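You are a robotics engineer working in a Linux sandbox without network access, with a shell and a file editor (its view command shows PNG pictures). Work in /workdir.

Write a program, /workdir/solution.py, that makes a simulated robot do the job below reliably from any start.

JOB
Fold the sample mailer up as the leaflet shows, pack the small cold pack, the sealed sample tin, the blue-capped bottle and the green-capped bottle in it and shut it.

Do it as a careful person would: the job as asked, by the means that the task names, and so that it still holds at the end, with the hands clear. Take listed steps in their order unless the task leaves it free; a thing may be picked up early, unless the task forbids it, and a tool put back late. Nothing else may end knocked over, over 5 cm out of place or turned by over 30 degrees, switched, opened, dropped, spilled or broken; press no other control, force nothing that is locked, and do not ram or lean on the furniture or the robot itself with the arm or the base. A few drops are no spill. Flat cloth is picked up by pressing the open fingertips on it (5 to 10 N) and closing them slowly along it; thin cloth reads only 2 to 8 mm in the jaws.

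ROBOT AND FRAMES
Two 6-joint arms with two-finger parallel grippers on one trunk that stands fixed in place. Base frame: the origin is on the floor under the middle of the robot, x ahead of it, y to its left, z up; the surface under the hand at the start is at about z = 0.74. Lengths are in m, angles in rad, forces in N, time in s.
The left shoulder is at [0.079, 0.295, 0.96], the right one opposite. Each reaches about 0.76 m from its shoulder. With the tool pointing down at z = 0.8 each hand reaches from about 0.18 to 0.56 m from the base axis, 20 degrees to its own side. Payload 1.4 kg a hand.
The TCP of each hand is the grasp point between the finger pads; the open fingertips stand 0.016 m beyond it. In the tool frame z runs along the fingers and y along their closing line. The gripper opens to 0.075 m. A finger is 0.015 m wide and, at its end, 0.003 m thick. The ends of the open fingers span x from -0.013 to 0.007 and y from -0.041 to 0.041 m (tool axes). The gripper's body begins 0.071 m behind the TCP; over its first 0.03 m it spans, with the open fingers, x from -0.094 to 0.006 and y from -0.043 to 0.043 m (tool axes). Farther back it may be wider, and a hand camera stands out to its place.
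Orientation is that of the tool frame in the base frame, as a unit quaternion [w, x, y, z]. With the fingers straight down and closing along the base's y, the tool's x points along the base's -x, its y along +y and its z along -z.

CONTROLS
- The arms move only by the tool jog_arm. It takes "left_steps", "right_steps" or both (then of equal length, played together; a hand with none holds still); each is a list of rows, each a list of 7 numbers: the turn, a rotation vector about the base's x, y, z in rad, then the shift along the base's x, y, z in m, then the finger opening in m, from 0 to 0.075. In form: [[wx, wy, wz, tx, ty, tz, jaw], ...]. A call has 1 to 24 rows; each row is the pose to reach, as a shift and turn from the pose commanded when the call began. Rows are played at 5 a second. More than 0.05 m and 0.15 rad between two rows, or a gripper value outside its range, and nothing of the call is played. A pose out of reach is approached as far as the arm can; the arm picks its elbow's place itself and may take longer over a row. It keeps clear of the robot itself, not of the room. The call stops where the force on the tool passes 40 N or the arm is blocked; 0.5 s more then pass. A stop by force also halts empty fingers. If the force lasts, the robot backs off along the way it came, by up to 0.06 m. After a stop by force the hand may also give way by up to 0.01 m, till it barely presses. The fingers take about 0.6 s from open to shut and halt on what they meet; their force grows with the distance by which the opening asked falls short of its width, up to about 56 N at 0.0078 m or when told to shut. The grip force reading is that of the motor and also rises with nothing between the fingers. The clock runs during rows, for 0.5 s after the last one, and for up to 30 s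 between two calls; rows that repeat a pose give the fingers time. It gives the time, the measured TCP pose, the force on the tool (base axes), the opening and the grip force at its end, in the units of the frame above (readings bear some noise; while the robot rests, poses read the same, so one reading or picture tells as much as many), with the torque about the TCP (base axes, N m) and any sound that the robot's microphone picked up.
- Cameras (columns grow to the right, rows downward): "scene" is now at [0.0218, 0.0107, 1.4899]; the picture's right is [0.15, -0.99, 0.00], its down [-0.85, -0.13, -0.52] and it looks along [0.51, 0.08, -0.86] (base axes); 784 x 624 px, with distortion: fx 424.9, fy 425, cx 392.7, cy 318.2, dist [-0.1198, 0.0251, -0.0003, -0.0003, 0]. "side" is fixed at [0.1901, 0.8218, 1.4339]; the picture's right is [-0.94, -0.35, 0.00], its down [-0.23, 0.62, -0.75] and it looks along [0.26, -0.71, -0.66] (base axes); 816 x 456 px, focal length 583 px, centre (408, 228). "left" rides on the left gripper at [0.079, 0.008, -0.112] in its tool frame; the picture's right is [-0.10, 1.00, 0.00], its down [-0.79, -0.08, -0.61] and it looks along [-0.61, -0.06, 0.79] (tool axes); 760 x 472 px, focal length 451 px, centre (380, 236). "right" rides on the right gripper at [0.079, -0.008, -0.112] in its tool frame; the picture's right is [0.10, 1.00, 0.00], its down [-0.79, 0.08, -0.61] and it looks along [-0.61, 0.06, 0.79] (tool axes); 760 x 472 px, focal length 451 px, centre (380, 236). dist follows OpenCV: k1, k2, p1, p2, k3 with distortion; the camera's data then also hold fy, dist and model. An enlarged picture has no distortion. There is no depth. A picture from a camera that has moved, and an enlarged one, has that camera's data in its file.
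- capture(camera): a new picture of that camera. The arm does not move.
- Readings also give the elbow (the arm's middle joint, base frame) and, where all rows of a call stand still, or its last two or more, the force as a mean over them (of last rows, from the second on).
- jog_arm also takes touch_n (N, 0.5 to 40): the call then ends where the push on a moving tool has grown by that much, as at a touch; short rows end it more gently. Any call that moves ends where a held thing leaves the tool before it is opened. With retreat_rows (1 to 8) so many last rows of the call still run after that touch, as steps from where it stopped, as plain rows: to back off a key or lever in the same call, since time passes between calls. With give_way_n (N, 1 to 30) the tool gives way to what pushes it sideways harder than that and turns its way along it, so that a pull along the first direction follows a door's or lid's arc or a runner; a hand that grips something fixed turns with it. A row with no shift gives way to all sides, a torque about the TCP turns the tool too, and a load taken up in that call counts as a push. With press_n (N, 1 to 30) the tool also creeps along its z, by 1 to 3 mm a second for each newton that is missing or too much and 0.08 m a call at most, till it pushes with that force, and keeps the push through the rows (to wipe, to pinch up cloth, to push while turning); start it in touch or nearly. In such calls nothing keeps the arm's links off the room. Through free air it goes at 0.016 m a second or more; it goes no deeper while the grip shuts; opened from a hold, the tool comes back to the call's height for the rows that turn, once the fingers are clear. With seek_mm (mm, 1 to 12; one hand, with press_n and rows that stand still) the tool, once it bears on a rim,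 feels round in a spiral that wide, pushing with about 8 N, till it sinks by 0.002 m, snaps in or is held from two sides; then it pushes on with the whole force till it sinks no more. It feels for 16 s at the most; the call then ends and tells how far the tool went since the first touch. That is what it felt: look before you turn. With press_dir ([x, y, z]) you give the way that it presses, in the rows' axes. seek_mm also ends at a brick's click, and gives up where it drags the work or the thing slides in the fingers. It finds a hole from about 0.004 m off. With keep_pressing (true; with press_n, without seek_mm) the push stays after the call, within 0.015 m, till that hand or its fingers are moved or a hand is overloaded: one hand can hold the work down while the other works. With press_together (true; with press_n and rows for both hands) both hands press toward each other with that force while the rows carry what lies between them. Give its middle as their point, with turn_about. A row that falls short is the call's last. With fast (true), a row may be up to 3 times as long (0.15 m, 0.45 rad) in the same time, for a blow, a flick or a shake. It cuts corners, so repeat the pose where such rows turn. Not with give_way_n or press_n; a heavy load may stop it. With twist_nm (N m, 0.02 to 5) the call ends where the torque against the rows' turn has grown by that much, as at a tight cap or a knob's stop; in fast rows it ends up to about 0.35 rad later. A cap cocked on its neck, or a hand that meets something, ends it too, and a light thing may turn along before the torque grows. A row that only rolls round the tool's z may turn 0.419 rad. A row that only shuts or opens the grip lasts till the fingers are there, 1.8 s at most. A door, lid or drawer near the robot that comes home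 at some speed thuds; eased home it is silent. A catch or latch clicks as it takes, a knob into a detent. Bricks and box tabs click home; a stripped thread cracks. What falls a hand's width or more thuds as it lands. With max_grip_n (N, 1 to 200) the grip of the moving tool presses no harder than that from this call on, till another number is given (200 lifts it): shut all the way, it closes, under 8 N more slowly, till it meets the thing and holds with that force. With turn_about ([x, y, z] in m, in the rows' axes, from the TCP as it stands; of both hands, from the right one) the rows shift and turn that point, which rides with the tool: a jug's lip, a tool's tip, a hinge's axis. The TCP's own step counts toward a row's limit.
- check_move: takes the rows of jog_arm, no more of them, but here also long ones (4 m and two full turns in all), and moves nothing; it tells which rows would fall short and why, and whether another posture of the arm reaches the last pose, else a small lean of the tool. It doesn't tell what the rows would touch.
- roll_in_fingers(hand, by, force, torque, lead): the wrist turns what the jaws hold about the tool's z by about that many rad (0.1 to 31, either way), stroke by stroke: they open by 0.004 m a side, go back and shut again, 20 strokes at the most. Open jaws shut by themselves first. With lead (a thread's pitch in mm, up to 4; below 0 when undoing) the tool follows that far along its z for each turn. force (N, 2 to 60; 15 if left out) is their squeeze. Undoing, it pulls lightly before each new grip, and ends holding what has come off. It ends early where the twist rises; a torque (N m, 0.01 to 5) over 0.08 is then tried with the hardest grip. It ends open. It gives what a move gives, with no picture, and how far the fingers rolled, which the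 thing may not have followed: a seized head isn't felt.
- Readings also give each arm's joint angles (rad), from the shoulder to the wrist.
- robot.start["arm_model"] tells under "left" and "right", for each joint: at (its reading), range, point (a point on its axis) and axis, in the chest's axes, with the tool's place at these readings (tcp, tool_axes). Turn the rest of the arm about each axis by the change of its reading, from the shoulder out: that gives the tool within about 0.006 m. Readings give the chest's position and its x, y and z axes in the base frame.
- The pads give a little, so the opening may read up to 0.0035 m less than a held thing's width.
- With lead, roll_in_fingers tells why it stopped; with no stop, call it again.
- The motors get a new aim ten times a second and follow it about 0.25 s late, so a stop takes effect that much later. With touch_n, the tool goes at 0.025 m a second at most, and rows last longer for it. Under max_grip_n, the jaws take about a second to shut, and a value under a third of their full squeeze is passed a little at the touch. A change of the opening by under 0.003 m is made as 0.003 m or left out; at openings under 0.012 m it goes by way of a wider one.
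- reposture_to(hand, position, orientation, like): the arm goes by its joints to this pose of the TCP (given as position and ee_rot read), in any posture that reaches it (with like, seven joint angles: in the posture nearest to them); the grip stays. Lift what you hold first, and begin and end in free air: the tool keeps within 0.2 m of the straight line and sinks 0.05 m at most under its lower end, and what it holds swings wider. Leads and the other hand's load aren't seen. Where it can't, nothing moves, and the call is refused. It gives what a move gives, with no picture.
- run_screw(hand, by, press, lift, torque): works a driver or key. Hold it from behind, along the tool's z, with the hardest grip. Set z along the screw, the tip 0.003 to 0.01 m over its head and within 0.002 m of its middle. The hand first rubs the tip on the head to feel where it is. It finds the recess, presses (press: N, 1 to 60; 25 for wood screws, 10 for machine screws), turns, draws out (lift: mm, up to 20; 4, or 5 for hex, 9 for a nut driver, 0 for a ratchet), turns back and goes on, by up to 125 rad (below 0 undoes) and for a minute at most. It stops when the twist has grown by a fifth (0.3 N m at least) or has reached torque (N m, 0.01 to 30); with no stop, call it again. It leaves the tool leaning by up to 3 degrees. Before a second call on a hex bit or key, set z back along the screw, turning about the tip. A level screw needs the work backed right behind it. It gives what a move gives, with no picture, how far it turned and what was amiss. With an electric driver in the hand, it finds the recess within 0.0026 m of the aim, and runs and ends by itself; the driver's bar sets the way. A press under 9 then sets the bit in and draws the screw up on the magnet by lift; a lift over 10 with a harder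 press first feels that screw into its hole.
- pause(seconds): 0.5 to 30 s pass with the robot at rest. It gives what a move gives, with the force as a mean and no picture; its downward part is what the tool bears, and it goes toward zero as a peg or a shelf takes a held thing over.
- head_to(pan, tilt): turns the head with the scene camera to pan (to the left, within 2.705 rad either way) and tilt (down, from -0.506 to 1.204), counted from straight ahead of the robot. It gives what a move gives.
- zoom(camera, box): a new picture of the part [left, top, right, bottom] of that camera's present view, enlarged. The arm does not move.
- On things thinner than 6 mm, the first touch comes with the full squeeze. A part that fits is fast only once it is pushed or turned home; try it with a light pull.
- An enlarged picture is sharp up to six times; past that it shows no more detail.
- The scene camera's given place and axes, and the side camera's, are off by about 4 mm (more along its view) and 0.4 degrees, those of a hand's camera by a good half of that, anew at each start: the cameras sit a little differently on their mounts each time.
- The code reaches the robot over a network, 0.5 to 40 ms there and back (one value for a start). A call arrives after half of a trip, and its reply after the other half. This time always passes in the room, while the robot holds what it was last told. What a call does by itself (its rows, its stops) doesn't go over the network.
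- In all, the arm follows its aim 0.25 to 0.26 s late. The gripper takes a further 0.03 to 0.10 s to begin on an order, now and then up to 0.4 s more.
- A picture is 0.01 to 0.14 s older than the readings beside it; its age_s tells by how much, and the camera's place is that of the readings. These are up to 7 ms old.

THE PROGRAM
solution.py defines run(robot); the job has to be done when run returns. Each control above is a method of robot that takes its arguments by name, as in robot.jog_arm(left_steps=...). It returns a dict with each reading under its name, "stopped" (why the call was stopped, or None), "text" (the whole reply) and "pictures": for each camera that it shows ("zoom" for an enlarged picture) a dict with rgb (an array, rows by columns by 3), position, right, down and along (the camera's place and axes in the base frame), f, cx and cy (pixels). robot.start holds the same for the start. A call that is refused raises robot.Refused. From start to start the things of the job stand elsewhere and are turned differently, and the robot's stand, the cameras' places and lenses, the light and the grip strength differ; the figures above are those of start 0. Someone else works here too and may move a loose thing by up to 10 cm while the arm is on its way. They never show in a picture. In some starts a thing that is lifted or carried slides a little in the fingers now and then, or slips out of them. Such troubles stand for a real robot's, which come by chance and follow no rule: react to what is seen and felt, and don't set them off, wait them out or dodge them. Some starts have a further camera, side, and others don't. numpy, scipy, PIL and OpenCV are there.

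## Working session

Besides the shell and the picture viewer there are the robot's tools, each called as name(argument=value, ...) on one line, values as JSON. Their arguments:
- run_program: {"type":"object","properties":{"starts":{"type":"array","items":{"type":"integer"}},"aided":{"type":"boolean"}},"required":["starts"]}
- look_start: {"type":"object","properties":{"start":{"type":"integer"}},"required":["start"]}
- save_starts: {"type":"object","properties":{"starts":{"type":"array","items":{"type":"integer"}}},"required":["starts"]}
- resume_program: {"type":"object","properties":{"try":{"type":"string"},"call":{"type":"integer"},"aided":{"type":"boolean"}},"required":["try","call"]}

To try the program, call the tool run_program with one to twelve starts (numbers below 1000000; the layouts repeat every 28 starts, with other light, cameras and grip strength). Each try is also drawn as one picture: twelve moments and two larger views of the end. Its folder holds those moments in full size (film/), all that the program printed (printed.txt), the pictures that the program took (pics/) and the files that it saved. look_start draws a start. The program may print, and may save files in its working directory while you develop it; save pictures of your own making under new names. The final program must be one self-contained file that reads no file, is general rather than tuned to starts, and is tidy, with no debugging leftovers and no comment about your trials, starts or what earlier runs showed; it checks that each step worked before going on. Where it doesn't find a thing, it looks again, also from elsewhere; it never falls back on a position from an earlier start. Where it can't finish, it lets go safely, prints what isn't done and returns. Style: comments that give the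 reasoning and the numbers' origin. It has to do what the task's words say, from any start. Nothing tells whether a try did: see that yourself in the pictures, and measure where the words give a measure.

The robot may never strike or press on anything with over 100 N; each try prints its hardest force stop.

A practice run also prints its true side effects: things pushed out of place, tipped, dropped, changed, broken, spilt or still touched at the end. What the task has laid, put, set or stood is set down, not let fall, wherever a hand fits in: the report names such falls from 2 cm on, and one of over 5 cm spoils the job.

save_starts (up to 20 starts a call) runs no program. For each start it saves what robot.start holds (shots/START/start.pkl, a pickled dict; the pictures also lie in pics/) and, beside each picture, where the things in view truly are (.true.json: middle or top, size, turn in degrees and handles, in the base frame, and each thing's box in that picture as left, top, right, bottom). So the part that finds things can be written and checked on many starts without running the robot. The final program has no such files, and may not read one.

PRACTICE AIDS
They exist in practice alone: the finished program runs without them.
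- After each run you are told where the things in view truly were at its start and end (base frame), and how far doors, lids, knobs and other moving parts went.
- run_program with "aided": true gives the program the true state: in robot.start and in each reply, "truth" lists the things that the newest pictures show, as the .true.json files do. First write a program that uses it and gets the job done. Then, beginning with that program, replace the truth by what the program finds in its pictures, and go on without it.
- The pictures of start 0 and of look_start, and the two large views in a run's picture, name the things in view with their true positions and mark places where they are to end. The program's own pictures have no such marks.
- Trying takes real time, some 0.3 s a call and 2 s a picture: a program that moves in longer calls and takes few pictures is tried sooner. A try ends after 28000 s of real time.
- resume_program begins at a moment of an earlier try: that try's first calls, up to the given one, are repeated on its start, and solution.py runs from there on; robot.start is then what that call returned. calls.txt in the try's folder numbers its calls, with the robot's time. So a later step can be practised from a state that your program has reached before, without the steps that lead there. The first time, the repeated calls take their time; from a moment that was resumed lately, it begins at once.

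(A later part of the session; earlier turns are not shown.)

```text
truly, parts that move: sample mailer left front ear turns from 90 (shut) to 0 (open) degrees: -0 at the start, -73.7 to 137.5 on the way, 89.5 at the end; sample mailer left wall top turns from 90 (shut) to 0 (open) degrees: 0 at the start, 0 to 99.4 on the way, 89.1 at the end; sample mailer left outer wall turns from 90 (shut) to 0 (open) degrees: -0 at the start, -0.6 to 90.4 on the way, 89.6 at the end; sample mailer left inner wall turns from 90 (shut) to 0 (open) degrees: 0 at the start, -0.1 to 106.2 on the way, 90.3 at the end; sample mailer front wall turns from 90 (shut) to 0 (open) degrees: 0 at the start, 0 to 159.7 on the way, 88.7 at the end; sample mailer left back ear turns from 90 (shut) to 0 (open) degrees: 0 at the start, -71.5 to 145.1 on the way, 89.5 at the end; sample mailer back wall turns from 90 (shut) to 0 (open) degrees: -0 at the start, -0.1 to 159 on the way, 90.9 at the end; sample mailer left lid wing turns from 90 (shut) to 0 (open) degrees: 0 at the start, -0.2 to 12.2 on the way, 1.5 at the end
FAILED the left wing does not stay bent

start 4: the program ran to its end; ended at 1191 s after 662 calls; force stops 0; side effects: none; picture: runs/070_start4/film.png
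truly, at the start (base frame, m): sample mailer middle [0.411, 0.038, 0.741], turned -105.0 degrees; small cold pack middle [0.328, -0.245, 0.749], turned 121.0 degrees; sample mailer inside top [0.415, 0.037, 0.743], turned -105.0 degrees; sealed sample tin middle [0.479, -0.227, 0.751], turned -23.0 degrees; blue-capped bottle middle [0.46, 0.405, 0.753], turned -158.0 degrees; green-capped bottle middle [0.351, 0.288, 0.753], turned -63.0 degrees; sample mailer right front ear middle [0.297, -0.059, 0.741], turned to -0.0 degrees (shut 90.0, open 0.0); sample mailer right outer wall middle [0.376, -0.093, 0.741], turned to -0.0 degrees (shut 90.0, open 0.0); sample mailer right wall top middle [0.367, -0.127, 0.741], turned to 0.0 degrees (shut 90.0, open 0.0); sample mailer right inner wall middle [0.357, -0.161, 0.741], turned to 0.0 degrees (shut 90.0, open 0.0); sample mailer left front ear middle [0.362, 0.18, 0.741], turned to -0.0 degrees (shut 90.0, open 0.0); sample mailer front wall middle [0.328, 0.061, 0.741], turned to 0.0 degrees (shut 90.0, open 0.0); sample mailer right back ear middle [0.461, -0.103, 0.741], turned to 0.0 degrees (shut 90.0, open 0.0); sample mailer left outer wall middle [0.447, 0.17, 0.741], turned to -0.0 degrees (shut 90.0, open 0.0); sample mailer back wall middle [0.495, 0.016, 0.741], turned to -0.0 degrees (shut 90.0, open 0.0); sample mailer left wall top middle [0.456, 0.204, 0.741], turned to 0.0 degrees (shut 90.0, open 0.0)
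truly, at the end (base frame, m): sample mailer middle [0.422, -0.001, 0.741], turned -92.0 degrees; small cold pack middle [0.425, -0.026, 0.752], turned 175.0 degrees; sample mailer inside top [0.426, -0.002, 0.743], turned -92.0 degrees; sealed sample tin middle [0.433, 0.024, 0.754], turned -37.0 degrees; blue-capped bottle middle [0.427, -0.077, 0.756], turned 175.0 degrees; green-capped bottle middle [0.43, 0.072, 0.756], turned -1.0 degrees; sample mailer left wall top middle [0.425, 0.099, 0.807], turned to 89.7 degrees (shut 90.0, open 0.0); sample mailer right wall top middle [0.418, -0.102, 0.807], turned to 89.8 degrees (shut 90.0, open 0.0); sample mailer left front ear middle [0.394, 0.1, 0.773], turned to 89.5 degrees (shut 90.0, open 0.0); sample mailer left lid wing middle [0.42, 0.089, 0.801], turned to 94.1 degrees (shut 90.0, open 0.0); sample mailer right front ear middle [0.388, -0.101, 0.773], turned to 89.5 degrees (shut 90.0, open 0.0); sample mailer left outer wall middle [0.425, 0.102, 0.774], turned to 89.6 degrees (shut 90.0, open 0.0); sample mailer right outer wall middle [0.418, -0.105, 0.774], turned to 89.6 degrees (shut 90.0, open 0.0); sample mailer right lid wing middle [0.414, -0.089, 0.801], turned to 99.4 degrees (shut 90.0, open 0.0); sample mailer left inner wall middle [0.425, 0.095, 0.775], turned to 89.6 degrees (shut 90.0, open 0.0); sample mailer right inner wall middle [0.418, -0.098, 0.775], turned to 89.6 degrees (shut 90.0, open 0.0)
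truly, parts that move: sample mailer right front ear turns from 90 (shut) to 0 (open) degrees: -0 at the start, -75.6 to 140.8 on the way, 89.5 at the end; sample mailer right outer wall turns from 90 (shut) to 0 (open) degrees: -0 at the start, -0 to 90.4 on the way, 89.6 at the end; sample mailer right wall top turns from 90 (shut) to 0 (open) degrees: 0 at the start, 0 to 99.3 on the way, 89.8 at the end; sample mailer right inner wall turns from 90 (shut) to 0 (open) degrees: 0 at the start, -0.1 to 105.8 on the way, 89.6 at the end; sample mailer left front ear turns from 90 (shut) to 0 (open) degrees: -0 at the start, -75.6 to 137.9 on the way, 89.5 at the end; sample mailer front wall turns from 90 (shut) to 0 (open) degrees: 0 at the start, 0 to 160.3 on the way, 88.9 at the end; sample mailer right back ear turns from 90 (shut) to 0 (open) degrees: 0 at the start, -74.3 to 141.5 on the way, 89.5 at the end; sample mailer left outer wall turns from 90 (shut) to 0 (open) degrees: -0 at the start, -0.6 to 90.4 on the way, 89.6 at the end
DONE

start 5: the program ran to its end; ended at 1186 s after 667 calls; force stops 0; side effects: none; picture: runs/070_start5/film.png
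truly, at the start (base frame, m): sample mailer middle [0.471, -0.084, 0.741], turned -91.0 degrees; small cold pack middle [0.427, -0.475, 0.749], turned 127.0 degrees; sample mailer inside top [0.475, -0.084, 0.743], turned -91.0 degrees; sealed sample tin middle [0.484, -0.379, 0.751], turned 7.0 degrees; blue-capped bottle middle [0.413, 0.295, 0.753], turned -6.0 degrees; green-capped bottle middle [0.597, 0.267, 0.753], turned -142.0 degrees; sample mailer left front ear middle [0.389, 0.042, 0.741], turned to -0.0 degrees (shut 90.0, open 0.0); sample mailer right front ear middle [0.383, -0.205, 0.741], turned to -0.0 degrees (shut 90.0, open 0.0); sample mailer left wall top middle [0.475, 0.088, 0.741], turned to 0.0 degrees (shut 90.0, open 0.0); sample mailer left outer wall middle [0.474, 0.052, 0.741], turned to -0.0 degrees (shut 90.0, open 0.0); sample mailer left inner wall middle [0.476, 0.124, 0.741], turned to 0.0 degrees (shut 90.0, open 0.0); sample mailer right wall top middle [0.467, -0.255, 0.741], turned to 0.0 degrees (shut 90.0, open 0.0); sample mailer right outer wall middle [0.468, -0.219, 0.741], turned to -0.0 degrees (shut 90.0, open 0.0); sample mailer right inner wall middle [0.466, -0.291, 0.741], turned to 0.0 degrees (shut 90.0, open 0.0); sample mailer front wall middle [0.385, -0.081, 0.741], turned to 0.0 degrees (shut 90.0, open 0.0); sample mailer left back ear middle [0.559, 0.038, 0.741], turned to 0.0 degrees (shut 90.0, open 0.0)
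truly, at the end (base frame, m): sample mailer middle [0.43, 0.0, 0.741], turned -92.0 degrees; small cold pack middle [0.436, -0.025, 0.752], turned 173.0 degrees; sample mailer inside top [0.434, 0.0, 0.743], turned -92.0 degrees; sealed sample tin middle [0.441, 0.026, 0.754], turned 20.0 degrees; blue-capped bottle middle [0.43, -0.065, 0.756], turned -2.0 degrees; green-capped bottle middle [0.439, 0.073, 0.756], turned 179.0 degrees; sample mailer right wall top middle [0.426, -0.1, 0.807], turned to 89.7 degrees (shut 90.0, open 0.0); sample mailer left wall top middle [0.433, 0.101, 0.807], turned to 90.1 degrees (shut 90.0, open 0.0); sample mailer right front ear middle [0.396, -0.099, 0.773], turned to 89.5 degrees (shut 90.0, open 0.0); sample mailer right lid wing middle [0.422, -0.091, 0.801], turned to 91.8 degrees (shut 90.0, open 0.0); sample mailer left front ear middle [0.402, 0.101, 0.773], turned to 89.5 degrees (shut 90.0, open 0.0); sample mailer right outer wall middle [0.426, -0.103, 0.774], turned to 89.6 degrees (shut 90.0, open 0.0); sample mailer left lid wing middle [0.428, 0.091, 0.801], turned to 93.9 degrees (shut 90.0, open 0.0); sample mailer left outer wall middle [0.433, 0.104, 0.774], turned to 89.6 degrees (shut 90.0, open 0.0); sample mailer right inner wall middle [0.426, -0.096, 0.775], turned to 89.7 degrees (shut 90.0, open 0.0)
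truly, parts that move: sample mailer left front ear turns from 90 (shut) to 0 (open) degrees: -0 at the start, -73.6 to 137.4 on the way, 89.5 at the end; sample mailer right front ear turns from 90 (shut) to 0 (open) degrees: -0 at the start, -73.6 to 140.3 on the way, 89.5 at the end; sample mailer left wall top turns from 90 (shut) to 0 (open) degrees: 0 at the start, 0 to 99 on the way, 90.1 at the end; sample mailer left outer wall turns from 90 (shut) to 0 (open) degrees: -0 at the start, -0.5 to 90.4 on the way, 89.6 at the end; sample mailer left inner wall turns from 90 (shut) to 0 (open) degrees: 0 at the start, 0 to 109.4 on the way, 89.3 at the end; sample mailer right wall top turns from 90 (shut) to 0 (open) degrees: 0 at the start, 0 to 98.7 on the way, 89.7 at the end; sample mailer right outer wall turns from 90 (shut) to 0 (open) degrees: -0 at the start, -0 to 90.4 on the way, 89.6 at the end; sample mailer right inner wall turns from 90 (shut) to 0 (open) degrees: 0 at the start, -0.1 to 104.2 on the way, 89.7 at the end
DONE

start 7: the program ran to its end; ended at 1147 s after 648 calls; force stops 0; side effects: none; picture: runs/070_start7/film.png
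truly, at the start (base frame, m): sample mailer middle [0.428, -0.019, 0.741], turned -92.0 degrees; small cold pack middle [0.541, -0.385, 0.749], turned -165.0 degrees; sample mailer inside top [0.432, -0.019, 0.743], turned -92.0 degrees; sealed sample tin middle [0.587, -0.238, 0.751], turned 45.0 degrees; blue-capped bottle middle [0.308, 0.208, 0.753], turned -66.0 degrees; green-capped bottle middle [0.409, 0.379, 0.753], turned -124.0 degrees; sample mailer left front ear middle [0.348, 0.108, 0.741], turned to -0.0 degrees (shut 90.0, open 0.0); sample mailer left outer wall middle [0.433, 0.117, 0.741], turned to -0.0 degrees (shut 90.0, open 0.0); sample mailer front wall middle [0.342, -0.016, 0.741], turned to 0.0 degrees (shut 90.0, open 0.0); sample mailer left wall top middle [0.435, 0.153, 0.741], turned to 0.0 degrees (shut 90.0, open 0.0); sample mailer left inner wall middle [0.436, 0.188, 0.741], turned to 0.0 degrees (shut 90.0, open 0.0); sample mailer left back ear middle [0.518, 0.101, 0.741], turned to 0.0 degrees (shut 90.0, open 0.0); sample mailer back wall middle [0.515, -0.022, 0.741], turned to -0.0 degrees (shut 90.0, open 0.0); sample mailer right front ear middle [0.338, -0.139, 0.741], turned to -0.0 degrees (shut 90.0, open 0.0); sample mailer right outer wall middle [0.423, -0.155, 0.741], turned to -0.0 degrees (shut 90.0, open 0.0); sample mailer left lid wing middle [0.604, 0.09, 0.741], turned to 0.0 degrees (shut 90.0, open 0.0)
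truly, at the end (base frame, m): sample mailer middle [0.42, -0.008, 0.741], turned -93.0 degrees; sample mailer inside top [0.424, -0.008, 0.743], turned -93.0 degrees; sealed sample tin middle [0.435, 0.016, 0.754], turned 33.0 degrees; blue-capped bottle middle [0.416, -0.076, 0.756], turned -4.0 degrees; green-capped bottle middle [0.434, 0.063, 0.756], turned 177.0 degrees; sample mailer right wall top middle [0.414, -0.108, 0.807], turned to 89.7 degrees (shut 90.0, open 0.0); sample mailer left wall top middle [0.425, 0.092, 0.807], turned to 90.1 degrees (shut 90.0, open 0.0); sample mailer right front ear middle [0.383, -0.106, 0.773], turned to 89.5 degrees (shut 90.0, open 0.0); sample mailer left front ear middle [0.395, 0.094, 0.773], turned to 89.5 degrees (shut 90.0, open 0.0); sample mailer right outer wall middle [0.414, -0.111, 0.774], turned to 89.6 degrees (shut 90.0, open 0.0); sample mailer left outer wall middle [0.426, 0.096, 0.774], turned to 89.6 degrees (shut 90.0, open 0.0); sample mailer right inner wall middle [0.414, -0.104, 0.775], turned to 89.7 degrees (shut 90.0, open 0.0); sample mailer right lid wing middle [0.416, -0.099, 0.78], turned to 92.3 degrees (shut 90.0, open 0.0); sample mailer right back ear middle [0.443, -0.11, 0.772], turned to 89.5 degrees (shut 90.0, open 0.0); sample mailer left inner wall middle [0.425, 0.088, 0.775], turned to 89.3 degrees (shut 90.0, open 0.0)
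truly, parts that move: sample mailer left front ear turns from 90 (shut) to 0 (open) degrees: -0 at the start, -71.4 to 140.6 on the way, 89.5 at the end; sample mailer left outer wall turns from 90 (shut) to 0 (open) degrees: -0 at the start, -0.4 to 90.4 on the way, 89.6 at the end; sample mailer front wall turns from 90 (shut) to 0 (open) degrees: 0 at the start, 0 to 159 on the way, 89.4 at the end; sample mailer left wall top turns from 90 (shut) to 0 (open) degrees: 0 at the start, 0 to 99.4 on the way, 90.1 at the end; sample mailer left inner wall turns from 90 (shut) to 0 (open) degrees: 0 at the start, 0 to 107.8 on the way, 89.3 at the end; sample mailer left back ear turns from 90 (shut) to 0 (open) degrees: 0 at the start, -72.8 to 148.1 on the way, 89.5 at the end; sample mailer back wall turns from 90 (shut) to 0 (open) degrees: -0 at the start, -0.1 to 159.4 on the way, 91 at the end; sample mailer right front ear turns from 90 (shut) to 0 (open) degrees: -0 at the start, -71.4 to 140.1 on the way, 89.5 at the end
DONE

start 8: the program ran to its end; ended at 1288 s after 741 calls; force stops 2, the hardest at 40 N; side effects: ml box front is still touched; picture: runs/070_start8/film.png
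truly, at the start (base frame, m): sample mailer middle [0.461, 0.104, 0.741], turned -92.0 degrees; small cold pack middle [0.652, -0.218, 0.749], turned 175.0 degrees; sample mailer inside top [0.465, 0.103, 0.743], turned -92.0 degrees; sealed sample tin middle [0.456, -0.261, 0.751], turned 123.0 degrees; blue-capped bottle middle [0.618, 0.433, 0.753], turned 19.0 degrees; green-capped bottle middle [0.472, 0.456, 0.753], turned -164.0 degrees; sample mailer left front ear middle [0.379, 0.23, 0.741], turned to -0.0 degrees (shut 90.0, open 0.0); sample mailer front wall middle [0.375, 0.106, 0.741], turned to -0.0 degrees (shut 90.0, open 0.0); sample mailer left outer wall middle [0.465, 0.239, 0.741], turned to -0.0 degrees (shut 90.0, open 0.0); sample mailer left wall top middle [0.466, 0.275, 0.741], turned to 0.0 degrees (shut 90.0, open 0.0); sample mailer left inner wall middle [0.467, 0.311, 0.741], turned to 0.0 degrees (shut 90.0, open 0.0); sample mailer left back ear middle [0.549, 0.225, 0.741], turned to 0.0 degrees (shut 90.0, open 0.0); sample mailer right front ear middle [0.372, -0.018, 0.741], turned to -0.0 degrees (shut 90.0, open 0.0); sample mailer back wall middle [0.547, 0.101, 0.741], turned to -0.0 degrees (shut 90.0, open 0.0); sample mailer right outer wall middle [0.457, -0.032, 0.741], turned to -0.0 degrees (shut 90.0, open 0.0); sample mailer left lid wing middle [0.635, 0.215, 0.741], turned to 0.0 degrees (shut 90.0, open 0.0)
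truly, at the end (base frame, m): sample mailer middle [0.494, -0.013, 0.747], turned -93.0 degrees; small cold pack middle [0.497, -0.04, 0.758], turned 176.0 degrees; sample mailer inside top [0.497, -0.013, 0.749], turned -93.0 degrees; sealed sample tin middle [0.506, 0.011, 0.761], turned 110.0 degrees; blue-capped bottle middle [0.493, -0.082, 0.762], turned -4.0 degrees; green-capped bottle middle [0.505, 0.057, 0.762], turned 177.0 degrees; sample mailer front wall middle [0.436, -0.01, 0.773], turned to 88.1 degrees (shut 90.0, open 0.0); sample mailer right front ear middle [0.455, -0.111, 0.775], turned to 89.5 degrees (shut 90.0, open 0.0); sample mailer right inner wall middle [0.486, -0.109, 0.78], turned to 90.3 degrees (shut 90.0, open 0.0); sample mailer right wall top middle [0.482, -0.112, 0.812], turned to 89.0 degrees (shut 90.0, open 0.0); sample mailer right outer wall middle [0.485, -0.116, 0.779], turned to 89.6 degrees (shut 90.0, open 0.0); sample mailer right back ear middle [0.516, -0.114, 0.781], turned to 89.5 degrees (shut 90.0, open 0.0); sample mailer lid middle [0.512, -0.013, 0.861], turned to 28.4 degrees (shut 90.0, open 0.0); sample mailer back wall middle [0.544, -0.015, 0.785], turned to 89.6 degrees (shut 90.0, open 0.0); sample mailer right lid wing middle [0.507, -0.129, 0.861], turned to -0.6 degrees (shut 90.0, open 0.0); sample mailer tuck flap middle [0.465, -0.011, 0.927], turned to 3.7 degrees (shut 90.0, open 0.0)
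truly, parts that move: sample mailer left front ear turns from 90 (shut) to 0 (open) degrees: -0 at the start, -75.2 to 138.1 on the way, 89.5 at the end; sample mailer front wall turns from 90 (shut) to 0 (open) degrees: -0 at the start, -0 to 160.2 on the way, 88.1 at the end; sample mailer left outer wall turns from 90 (shut) to 0 (open) degrees: -0 at the start, -0.7 to 90.4 on the way, 89.6 at the end; sample mailer left wall top turns from 90 (shut) to 0 (open) degrees: 0 at the start, 0 to 99.2 on the way, 89.6 at the end; sample mailer left inner wall turns from 90 (shut) to 0 (open) degrees: 0 at the start, 0 to 108.3 on the way, 89.7 at the end; sample mailer left back ear turns from 90 (shut) to 0 (open) degrees: 0 at the start, -73.8 to 148.9 on the way, 89.5 at the end; sample mailer right front ear turns from 90 (shut) to 0 (open) degrees: -0 at the start, -75.2 to 140.2 on the way, 89.5 at the end; sample mailer back wall turns from 90 (shut) to 0 (open) degrees: -0 at the start, -0.1 to 159.7 on the way, 89.6 at the end
FAILED the left wing does not stay bent

start 9: the program ran to its end; ended at 833 s after 458 calls; force stops 0; side effects: ml box front is still touched; picture: runs/070_start9/film.png
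truly, at the start (base frame, m): sample mailer middle [0.362, 0.05, 0.741], turned -59.0 degrees; small cold pack middle [0.354, -0.321, 0.749], turned 74.0 degrees; sample mailer inside top [0.366, 0.053, 0.743], turned -59.0 degrees; sealed sample tin middle [0.588, -0.134, 0.751], turned -29.0 degrees; blue-capped bottle middle [0.67, 0.309, 0.753], turned 173.0 degrees; green-capped bottle middle [0.424, 0.39, 0.753], turned 119.0 degrees; sample mailer left back ear middle [0.371, 0.2, 0.741], turned to 0.0 degrees (shut 90.0, open 0.0); sample mailer left outer wall middle [0.292, 0.167, 0.741], turned to -0.0 degrees (shut 90.0, open 0.0); sample mailer left wall top middle [0.273, 0.197, 0.741], turned to -0.0 degrees (shut 90.0, open 0.0); sample mailer right front ear middle [0.354, -0.1, 0.741], turned to -0.0 degrees (shut 90.0, open 0.0); sample mailer back wall middle [0.436, 0.096, 0.741], turned to -0.0 degrees (shut 90.0, open 0.0); sample mailer left lid wing middle [0.449, 0.239, 0.741], turned to 0.0 degrees (shut 90.0, open 0.0); sample mailer left inner wall middle [0.255, 0.227, 0.741], turned to 0.0 degrees (shut 90.0, open 0.0); sample mailer front wall middle [0.289, 0.006, 0.741], turned to 0.0 degrees (shut 90.0, open 0.0); sample mailer left front ear middle [0.225, 0.112, 0.741], turned to -0.0 degrees (shut 90.0, open 0.0); sample mailer right outer wall middle [0.433, -0.066, 0.741], turned to -0.0 degrees (shut 90.0, open 0.0)
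truly, at the end (base frame, m): sample mailer middle [0.434, -0.006, 0.742], turned -91.0 degrees; small cold pack middle [0.58, -0.314, 0.749], turned -2.0 degrees; sample mailer inside top [0.438, -0.006, 0.743], turned -91.0 degrees; blue-capped bottle middle [0.596, 0.32, 0.753], turned -178.0 degrees; green-capped bottle middle [0.423, 0.453, 0.753], turned -157.0 degrees; sample mailer right front ear middle [0.4, -0.108, 0.773], turned to 83.9 degrees (shut 90.0, open 0.0); sample mailer front wall middle [0.379, -0.005, 0.774], turned to 87.9 degrees (shut 90.0, open 0.0); sample mailer right back ear middle [0.463, -0.109, 0.773], turned to 84.4 degrees (shut 90.0, open 0.0); sample mailer right outer wall middle [0.431, -0.142, 0.742], turned to 0.4 degrees (shut 90.0, open 0.0); sample mailer back wall middle [0.489, -0.007, 0.774], turned to 88.3 degrees (shut 90.0, open 0.0); sample mailer right wall top middle [0.43, -0.178, 0.742], turned to 0.0 degrees (shut 90.0, open 0.0); sample mailer lid middle [0.509, -0.008, 0.856], turned to -19.5 degrees (shut 90.0, open 0.0); sample mailer right lid wing middle [0.506, -0.124, 0.856], turned to -0.9 degrees (shut 90.0, open 0.0); sample mailer left front ear middle [0.405, 0.095, 0.774], turned to 89.5 degrees (shut 90.0, open 0.0); sample mailer left inner wall middle [0.436, 0.09, 0.775], turned to 88.3 degrees (shut 90.0, open 0.0); sample mailer left wall top middle [0.436, 0.094, 0.807], turned to 91.1 degrees (shut 90.0, open 0.0)
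truly, parts that move: sample mailer left back ear turns from 90 (shut) to 0 (open) degrees: 0 at the start, -74.4 to 147 on the way, 89.8 at the end; sample mailer left outer wall turns from 90 (shut) to 0 (open) degrees: -0 at the start, -0.1 to 90.4 on the way, 89.6 at the end; sample mailer left wall top turns from 90 (shut) to 0 (open) degrees: -0 at the start, -0.1 to 99.5 on the way, 91.1 at the end; sample mailer right front ear turns from 90 (shut) to 0 (open) degrees: -0 at the start, -76.4 to 141 on the way, 83.9 at the end; sample mailer back wall turns from 90 (shut) to 0 (open) degrees: -0 at the start, -0.2 to 159.9 on the way, 88.3 at the end; sample mailer left lid wing turns from 90 (shut) to 0 (open) degrees: 0 at the start, 0 to 0.3 on the way, 0.2 at the end; sample mailer left inner wall turns from 90 (shut) to 0 (open) degrees: 0 at the start, -0.1 to 99.3 on the way, 88.3 at the end; sample mailer front wall turns from 90 (shut) to 0 (open) degrees: 0 at the start, 0 to 160.6 on the way, 87.9 at the end
FAILED the left side wall does not lock

start 12: the program ran to its end; ended at 814 s after 436 calls; force stops 1, the hardest at 40 N; side effects: ml box front is still touched; picture: runs/070_start12/film.png
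truly, at the start (base frame, m): sample mailer middle [0.338, 0.014, 0.742], turned -93.0 degrees; small cold pack middle [0.366, -0.478, 0.749], turned 7.0 degrees; sample mailer inside top [0.342, 0.014, 0.743], turned -93.0 degrees; sealed sample tin middle [0.403, -0.196, 0.751], turned -104.0 degrees; blue-capped bottle middle [0.513, 0.269, 0.753], turned -22.0 degrees; green-capped bottle middle [0.329, 0.329, 0.753], turned -68.0 degrees; sample mailer left wall top middle [0.345, 0.186, 0.742], turned to 0.0 degrees (shut 90.0, open 0.0); sample mailer left outer wall middle [0.344, 0.15, 0.742], turned to -0.0 degrees (shut 90.0, open 0.0); sample mailer right inner wall middle [0.328, -0.193, 0.742], turned to 0.0 degrees (shut 90.0, open 0.0); sample mailer left inner wall middle [0.347, 0.221, 0.742], turned to 0.0 degrees (shut 90.0, open 0.0); sample mailer right wall top middle [0.33, -0.158, 0.742], turned to -0.0 degrees (shut 90.0, open 0.0); sample mailer left back ear middle [0.428, 0.134, 0.741], turned to 0.0 degrees (shut 90.0, open 0.0); sample mailer right outer wall middle [0.332, -0.122, 0.742], turned to 0.0 degrees (shut 90.0, open 0.0); sample mailer right back ear middle [0.417, -0.114, 0.741], turned to 0.0 degrees (shut 90.0, open 0.0); sample mailer left front ear middle [0.258, 0.141, 0.742], turned to 0.0 degrees (shut 90.0, open 0.0); sample mailer left lid wing middle [0.514, 0.122, 0.742], turned to 0.0 degrees (shut 90.0, open 0.0)
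truly, at the end (base frame, m): sample mailer middle [0.425, -0.005, 0.742], turned -91.0 degrees; small cold pack middle [0.366, -0.478, 0.749], turned 7.0 degrees; sample mailer inside top [0.429, -0.005, 0.743], turned -91.0 degrees; sealed sample tin middle [0.448, -0.424, 0.751], turned -139.0 degrees; blue-capped bottle middle [0.597, 0.255, 0.753], turned -4.0 degrees; green-capped bottle middle [0.573, 0.337, 0.753], turned 4.0 degrees; sample mailer right front ear middle [0.392, -0.108, 0.773], turned to 82.9 degrees (shut 90.0, open 0.0); sample mailer front wall middle [0.37, -0.004, 0.774], turned to 88.1 degrees (shut 90.0, open 0.0); sample mailer right back ear middle [0.455, -0.108, 0.773], turned to 84.5 degrees (shut 90.0, open 0.0); sample mailer right outer wall middle [0.423, -0.141, 0.742], turned to 0.5 degrees (shut 90.0, open 0.0); sample mailer back wall middle [0.48, -0.006, 0.774], turned to 88.4 degrees (shut 90.0, open 0.0); sample mailer right wall top middle [0.422, -0.177, 0.742], turned to 0.1 degrees (shut 90.0, open 0.0); sample mailer right lid wing middle [0.497, -0.123, 0.856], turned to -0.9 degrees (shut 90.0, open 0.0); sample mailer lid middle [0.498, -0.007, 0.856], turned to -17.8 degrees (shut 90.0, open 0.0); sample mailer left front ear middle [0.396, 0.095, 0.773], turned to 89.5 degrees (shut 90.0, open 0.0); sample mailer right inner wall middle [0.422, -0.212, 0.742], turned to -0.1 degrees (shut 90.0, open 0.0)
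truly, parts that move: sample mailer left wall top turns from 90 (shut) to 0 (open) degrees: 0 at the start, -0.1 to 99.5 on the way, 90.9 at the end; sample mailer left outer wall turns from 90 (shut) to 0 (open) degrees: -0 at the start, -0 to 90.4 on the way, 89.6 at the end; sample mailer right inner wall turns from 90 (shut) to 0 (open) degrees: 0 at the start, -0.1 to 0 on the way, -0.1 at the end; sample mailer left inner wall turns from 90 (shut) to 0 (open) degrees: 0 at the start, 0 to 98.9 on the way, 88.5 at the end; sample mailer right wall top turns from 90 (shut) to 0 (open) degrees: -0 at the start, -0 to 0.2 on the way, 0.1 at the end; sample mailer left back ear turns from 90 (shut) to 0 (open) degrees: 0 at the start, -67.6 to 145.8 on the way, 89.5 at the end; sample mailer right outer wall turns from 90 (shut) to 0 (open) degrees: 0 at the start, 0 to 0.6 on the way, 0.5 at the end; sample mailer right back ear turns from 90 (shut) to 0 (open) degrees: 0 at the start, -67.6 to 144.4 on the way, 84.5 at the end
FAILED the left side wall does not lock

start 13: the program ran to its end; ended at 928 s after 519 calls; force stops 0; side effects: ml box front is still touched; picture: runs/070_start13/film.png
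truly, at the start (base frame, m): sample mailer middle [0.316, -0.072, 0.741], turned -43.0 degrees; small cold pack middle [0.347, -0.351, 0.749], turned 126.0 degrees; sample mailer inside top [0.319, -0.069, 0.743], turned -43.0 degrees; sealed sample tin middle [0.453, -0.367, 0.751], turned 7.0 degrees; blue-capped bottle middle [0.252, 0.169, 0.753], turned -158.0 degrees; green-capped bottle middle [0.285, 0.329, 0.753], turned -34.0 degrees; sample mailer right front ear middle [0.348, -0.219, 0.741], turned to -0.0 degrees (shut 90.0, open 0.0); sample mailer right outer wall middle [0.416, -0.165, 0.741], turned to -0.0 degrees (shut 90.0, open 0.0); sample mailer left back ear middle [0.284, 0.075, 0.741], turned to 0.0 degrees (shut 90.0, open 0.0); sample mailer right wall top middle [0.442, -0.189, 0.741], turned to 0.0 degrees (shut 90.0, open 0.0); sample mailer front wall middle [0.257, -0.135, 0.741], turned to 0.0 degrees (shut 90.0, open 0.0); sample mailer left outer wall middle [0.217, 0.021, 0.741], turned to -0.0 degrees (shut 90.0, open 0.0); sample mailer right inner wall middle [0.467, -0.214, 0.741], turned to 0.0 degrees (shut 90.0, open 0.0); sample mailer left wall top middle [0.191, 0.046, 0.741], turned to -0.0 degrees (shut 90.0, open 0.0); sample mailer left inner wall middle [0.165, 0.07, 0.741], turned to -0.0 degrees (shut 90.0, open 0.0); sample mailer left lid wing middle [0.349, 0.132, 0.741], turned to 0.0 degrees (shut 90.0, open 0.0)
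truly, at the end (base frame, m): sample mailer middle [0.412, 0.003, 0.742], turned -89.0 degrees; small cold pack middle [0.343, -0.423, 0.749], turned 159.0 degrees; sample mailer inside top [0.416, 0.003, 0.744], turned -89.0 degrees; sealed sample tin middle [0.451, -0.436, 0.751], turned -3.0 degrees; blue-capped bottle middle [0.574, 0.287, 0.753], turned -179.0 degrees; green-capped bottle middle [0.285, 0.329, 0.753], turned -34.0 degrees; sample mailer left front ear middle [0.379, 0.102, 0.773], turned to 89.5 degrees (shut 90.0, open 0.0); sample mailer front wall middle [0.357, 0.001, 0.774], turned to 88.8 degrees (shut 90.0, open 0.0); sample mailer left wall top middle [0.409, 0.103, 0.807], turned to 90.3 degrees (shut 90.0, open 0.0); sample mailer left inner wall middle [0.41, 0.099, 0.775], turned to 89.0 degrees (shut 90.0, open 0.0); sample mailer left outer wall middle [0.41, 0.106, 0.775], turned to 89.6 degrees (shut 90.0, open 0.0); sample mailer left back ear middle [0.44, 0.103, 0.774], turned to 89.5 degrees (shut 90.0, open 0.0); sample mailer back wall middle [0.466, 0.004, 0.775], turned to 89.5 degrees (shut 90.0, open 0.0); sample mailer lid middle [0.482, 0.004, 0.858], turned to -18.3 degrees (shut 90.0, open 0.0); sample mailer left lid wing middle [0.48, 0.12, 0.858], turned to 0.3 degrees (shut 90.0, open 0.0); sample mailer right front ear middle [0.383, -0.098, 0.773], turned to 89.5 degrees (shut 90.0, open 0.0)
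truly, parts that move: sample mailer right front ear turns from 90 (shut) to 0 (open) degrees: -0 at the start, -75 to 143 on the way, 89.5 at the end; sample mailer right outer wall turns from 90 (shut) to 0 (open) degrees: -0 at the start, -7.3 to 90.4 on the way, 89.6 at the end; sample mailer left back ear turns from 90 (shut) to 0 (open) degrees: 0 at the start, -74.9 to 146.3 on the way, 89.5 at the end; sample mailer right wall top turns from 90 (shut) to 0 (open) degrees: 0 at the start, 0 to 99.6 on the way, 91 at the end; sample mailer front wall turns from 90 (shut) to 0 (open) degrees: 0 at the start, 0 to 160.1 on the way, 88.8 at the end; sample mailer left outer wall turns from 90 (shut) to 0 (open) degrees: -0 at the start, -0 to 90.4 on the way, 89.6 at the end; sample mailer right inner wall turns from 90 (shut) to 0 (open) degrees: 0 at the start, 0 to 98.6 on the way, 88.4 at the end; sample mailer left wall top turns from 90 (shut) to 0 (open) degrees: -0 at the start, -0 to 99.3 on the way, 90.3 at the end
FAILED the right side wall does not lock
```

```bash
cd /workdir; ls; ls dev; wc -l dev/*.py
```

```text
__pycache__
dev
pics
runs
shots
solution.py
start0
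blank.py
build.sh
core.py
dbg.py
dry.py
dryall.sh
e_cal.py
e_head.py
e_job.py
ed.py
geo.py
job.py
job_065.py
job_068.py
lg.sh
lib0.py
looks.py
model.py
mont.py
off.py
offj.py
pics.py
pnp.py
refit.py
see.py
x.py
    83 dev/blank.py
   353 dev/core.py
    25 dev/dbg.py
    68 dev/dry.py
    15 dev/e_cal.py
    52 dev/e_head.py
    61 dev/e_job.py
    11 dev/ed.py
    72 dev/geo.py
  1013 dev/job.py
   518 dev/job_065.py
   918 dev/job_068.py
    74 dev/lib0.py
    22 dev/looks.py
    37 dev/model.py
    14 dev/mont.py
    18 dev/off.py
     9 dev/offj.py
     9 dev/pics.py
    48 dev/pnp.py
    17 dev/refit.py
   185 dev/see.py
     4 dev/x.py
  3626 total
```

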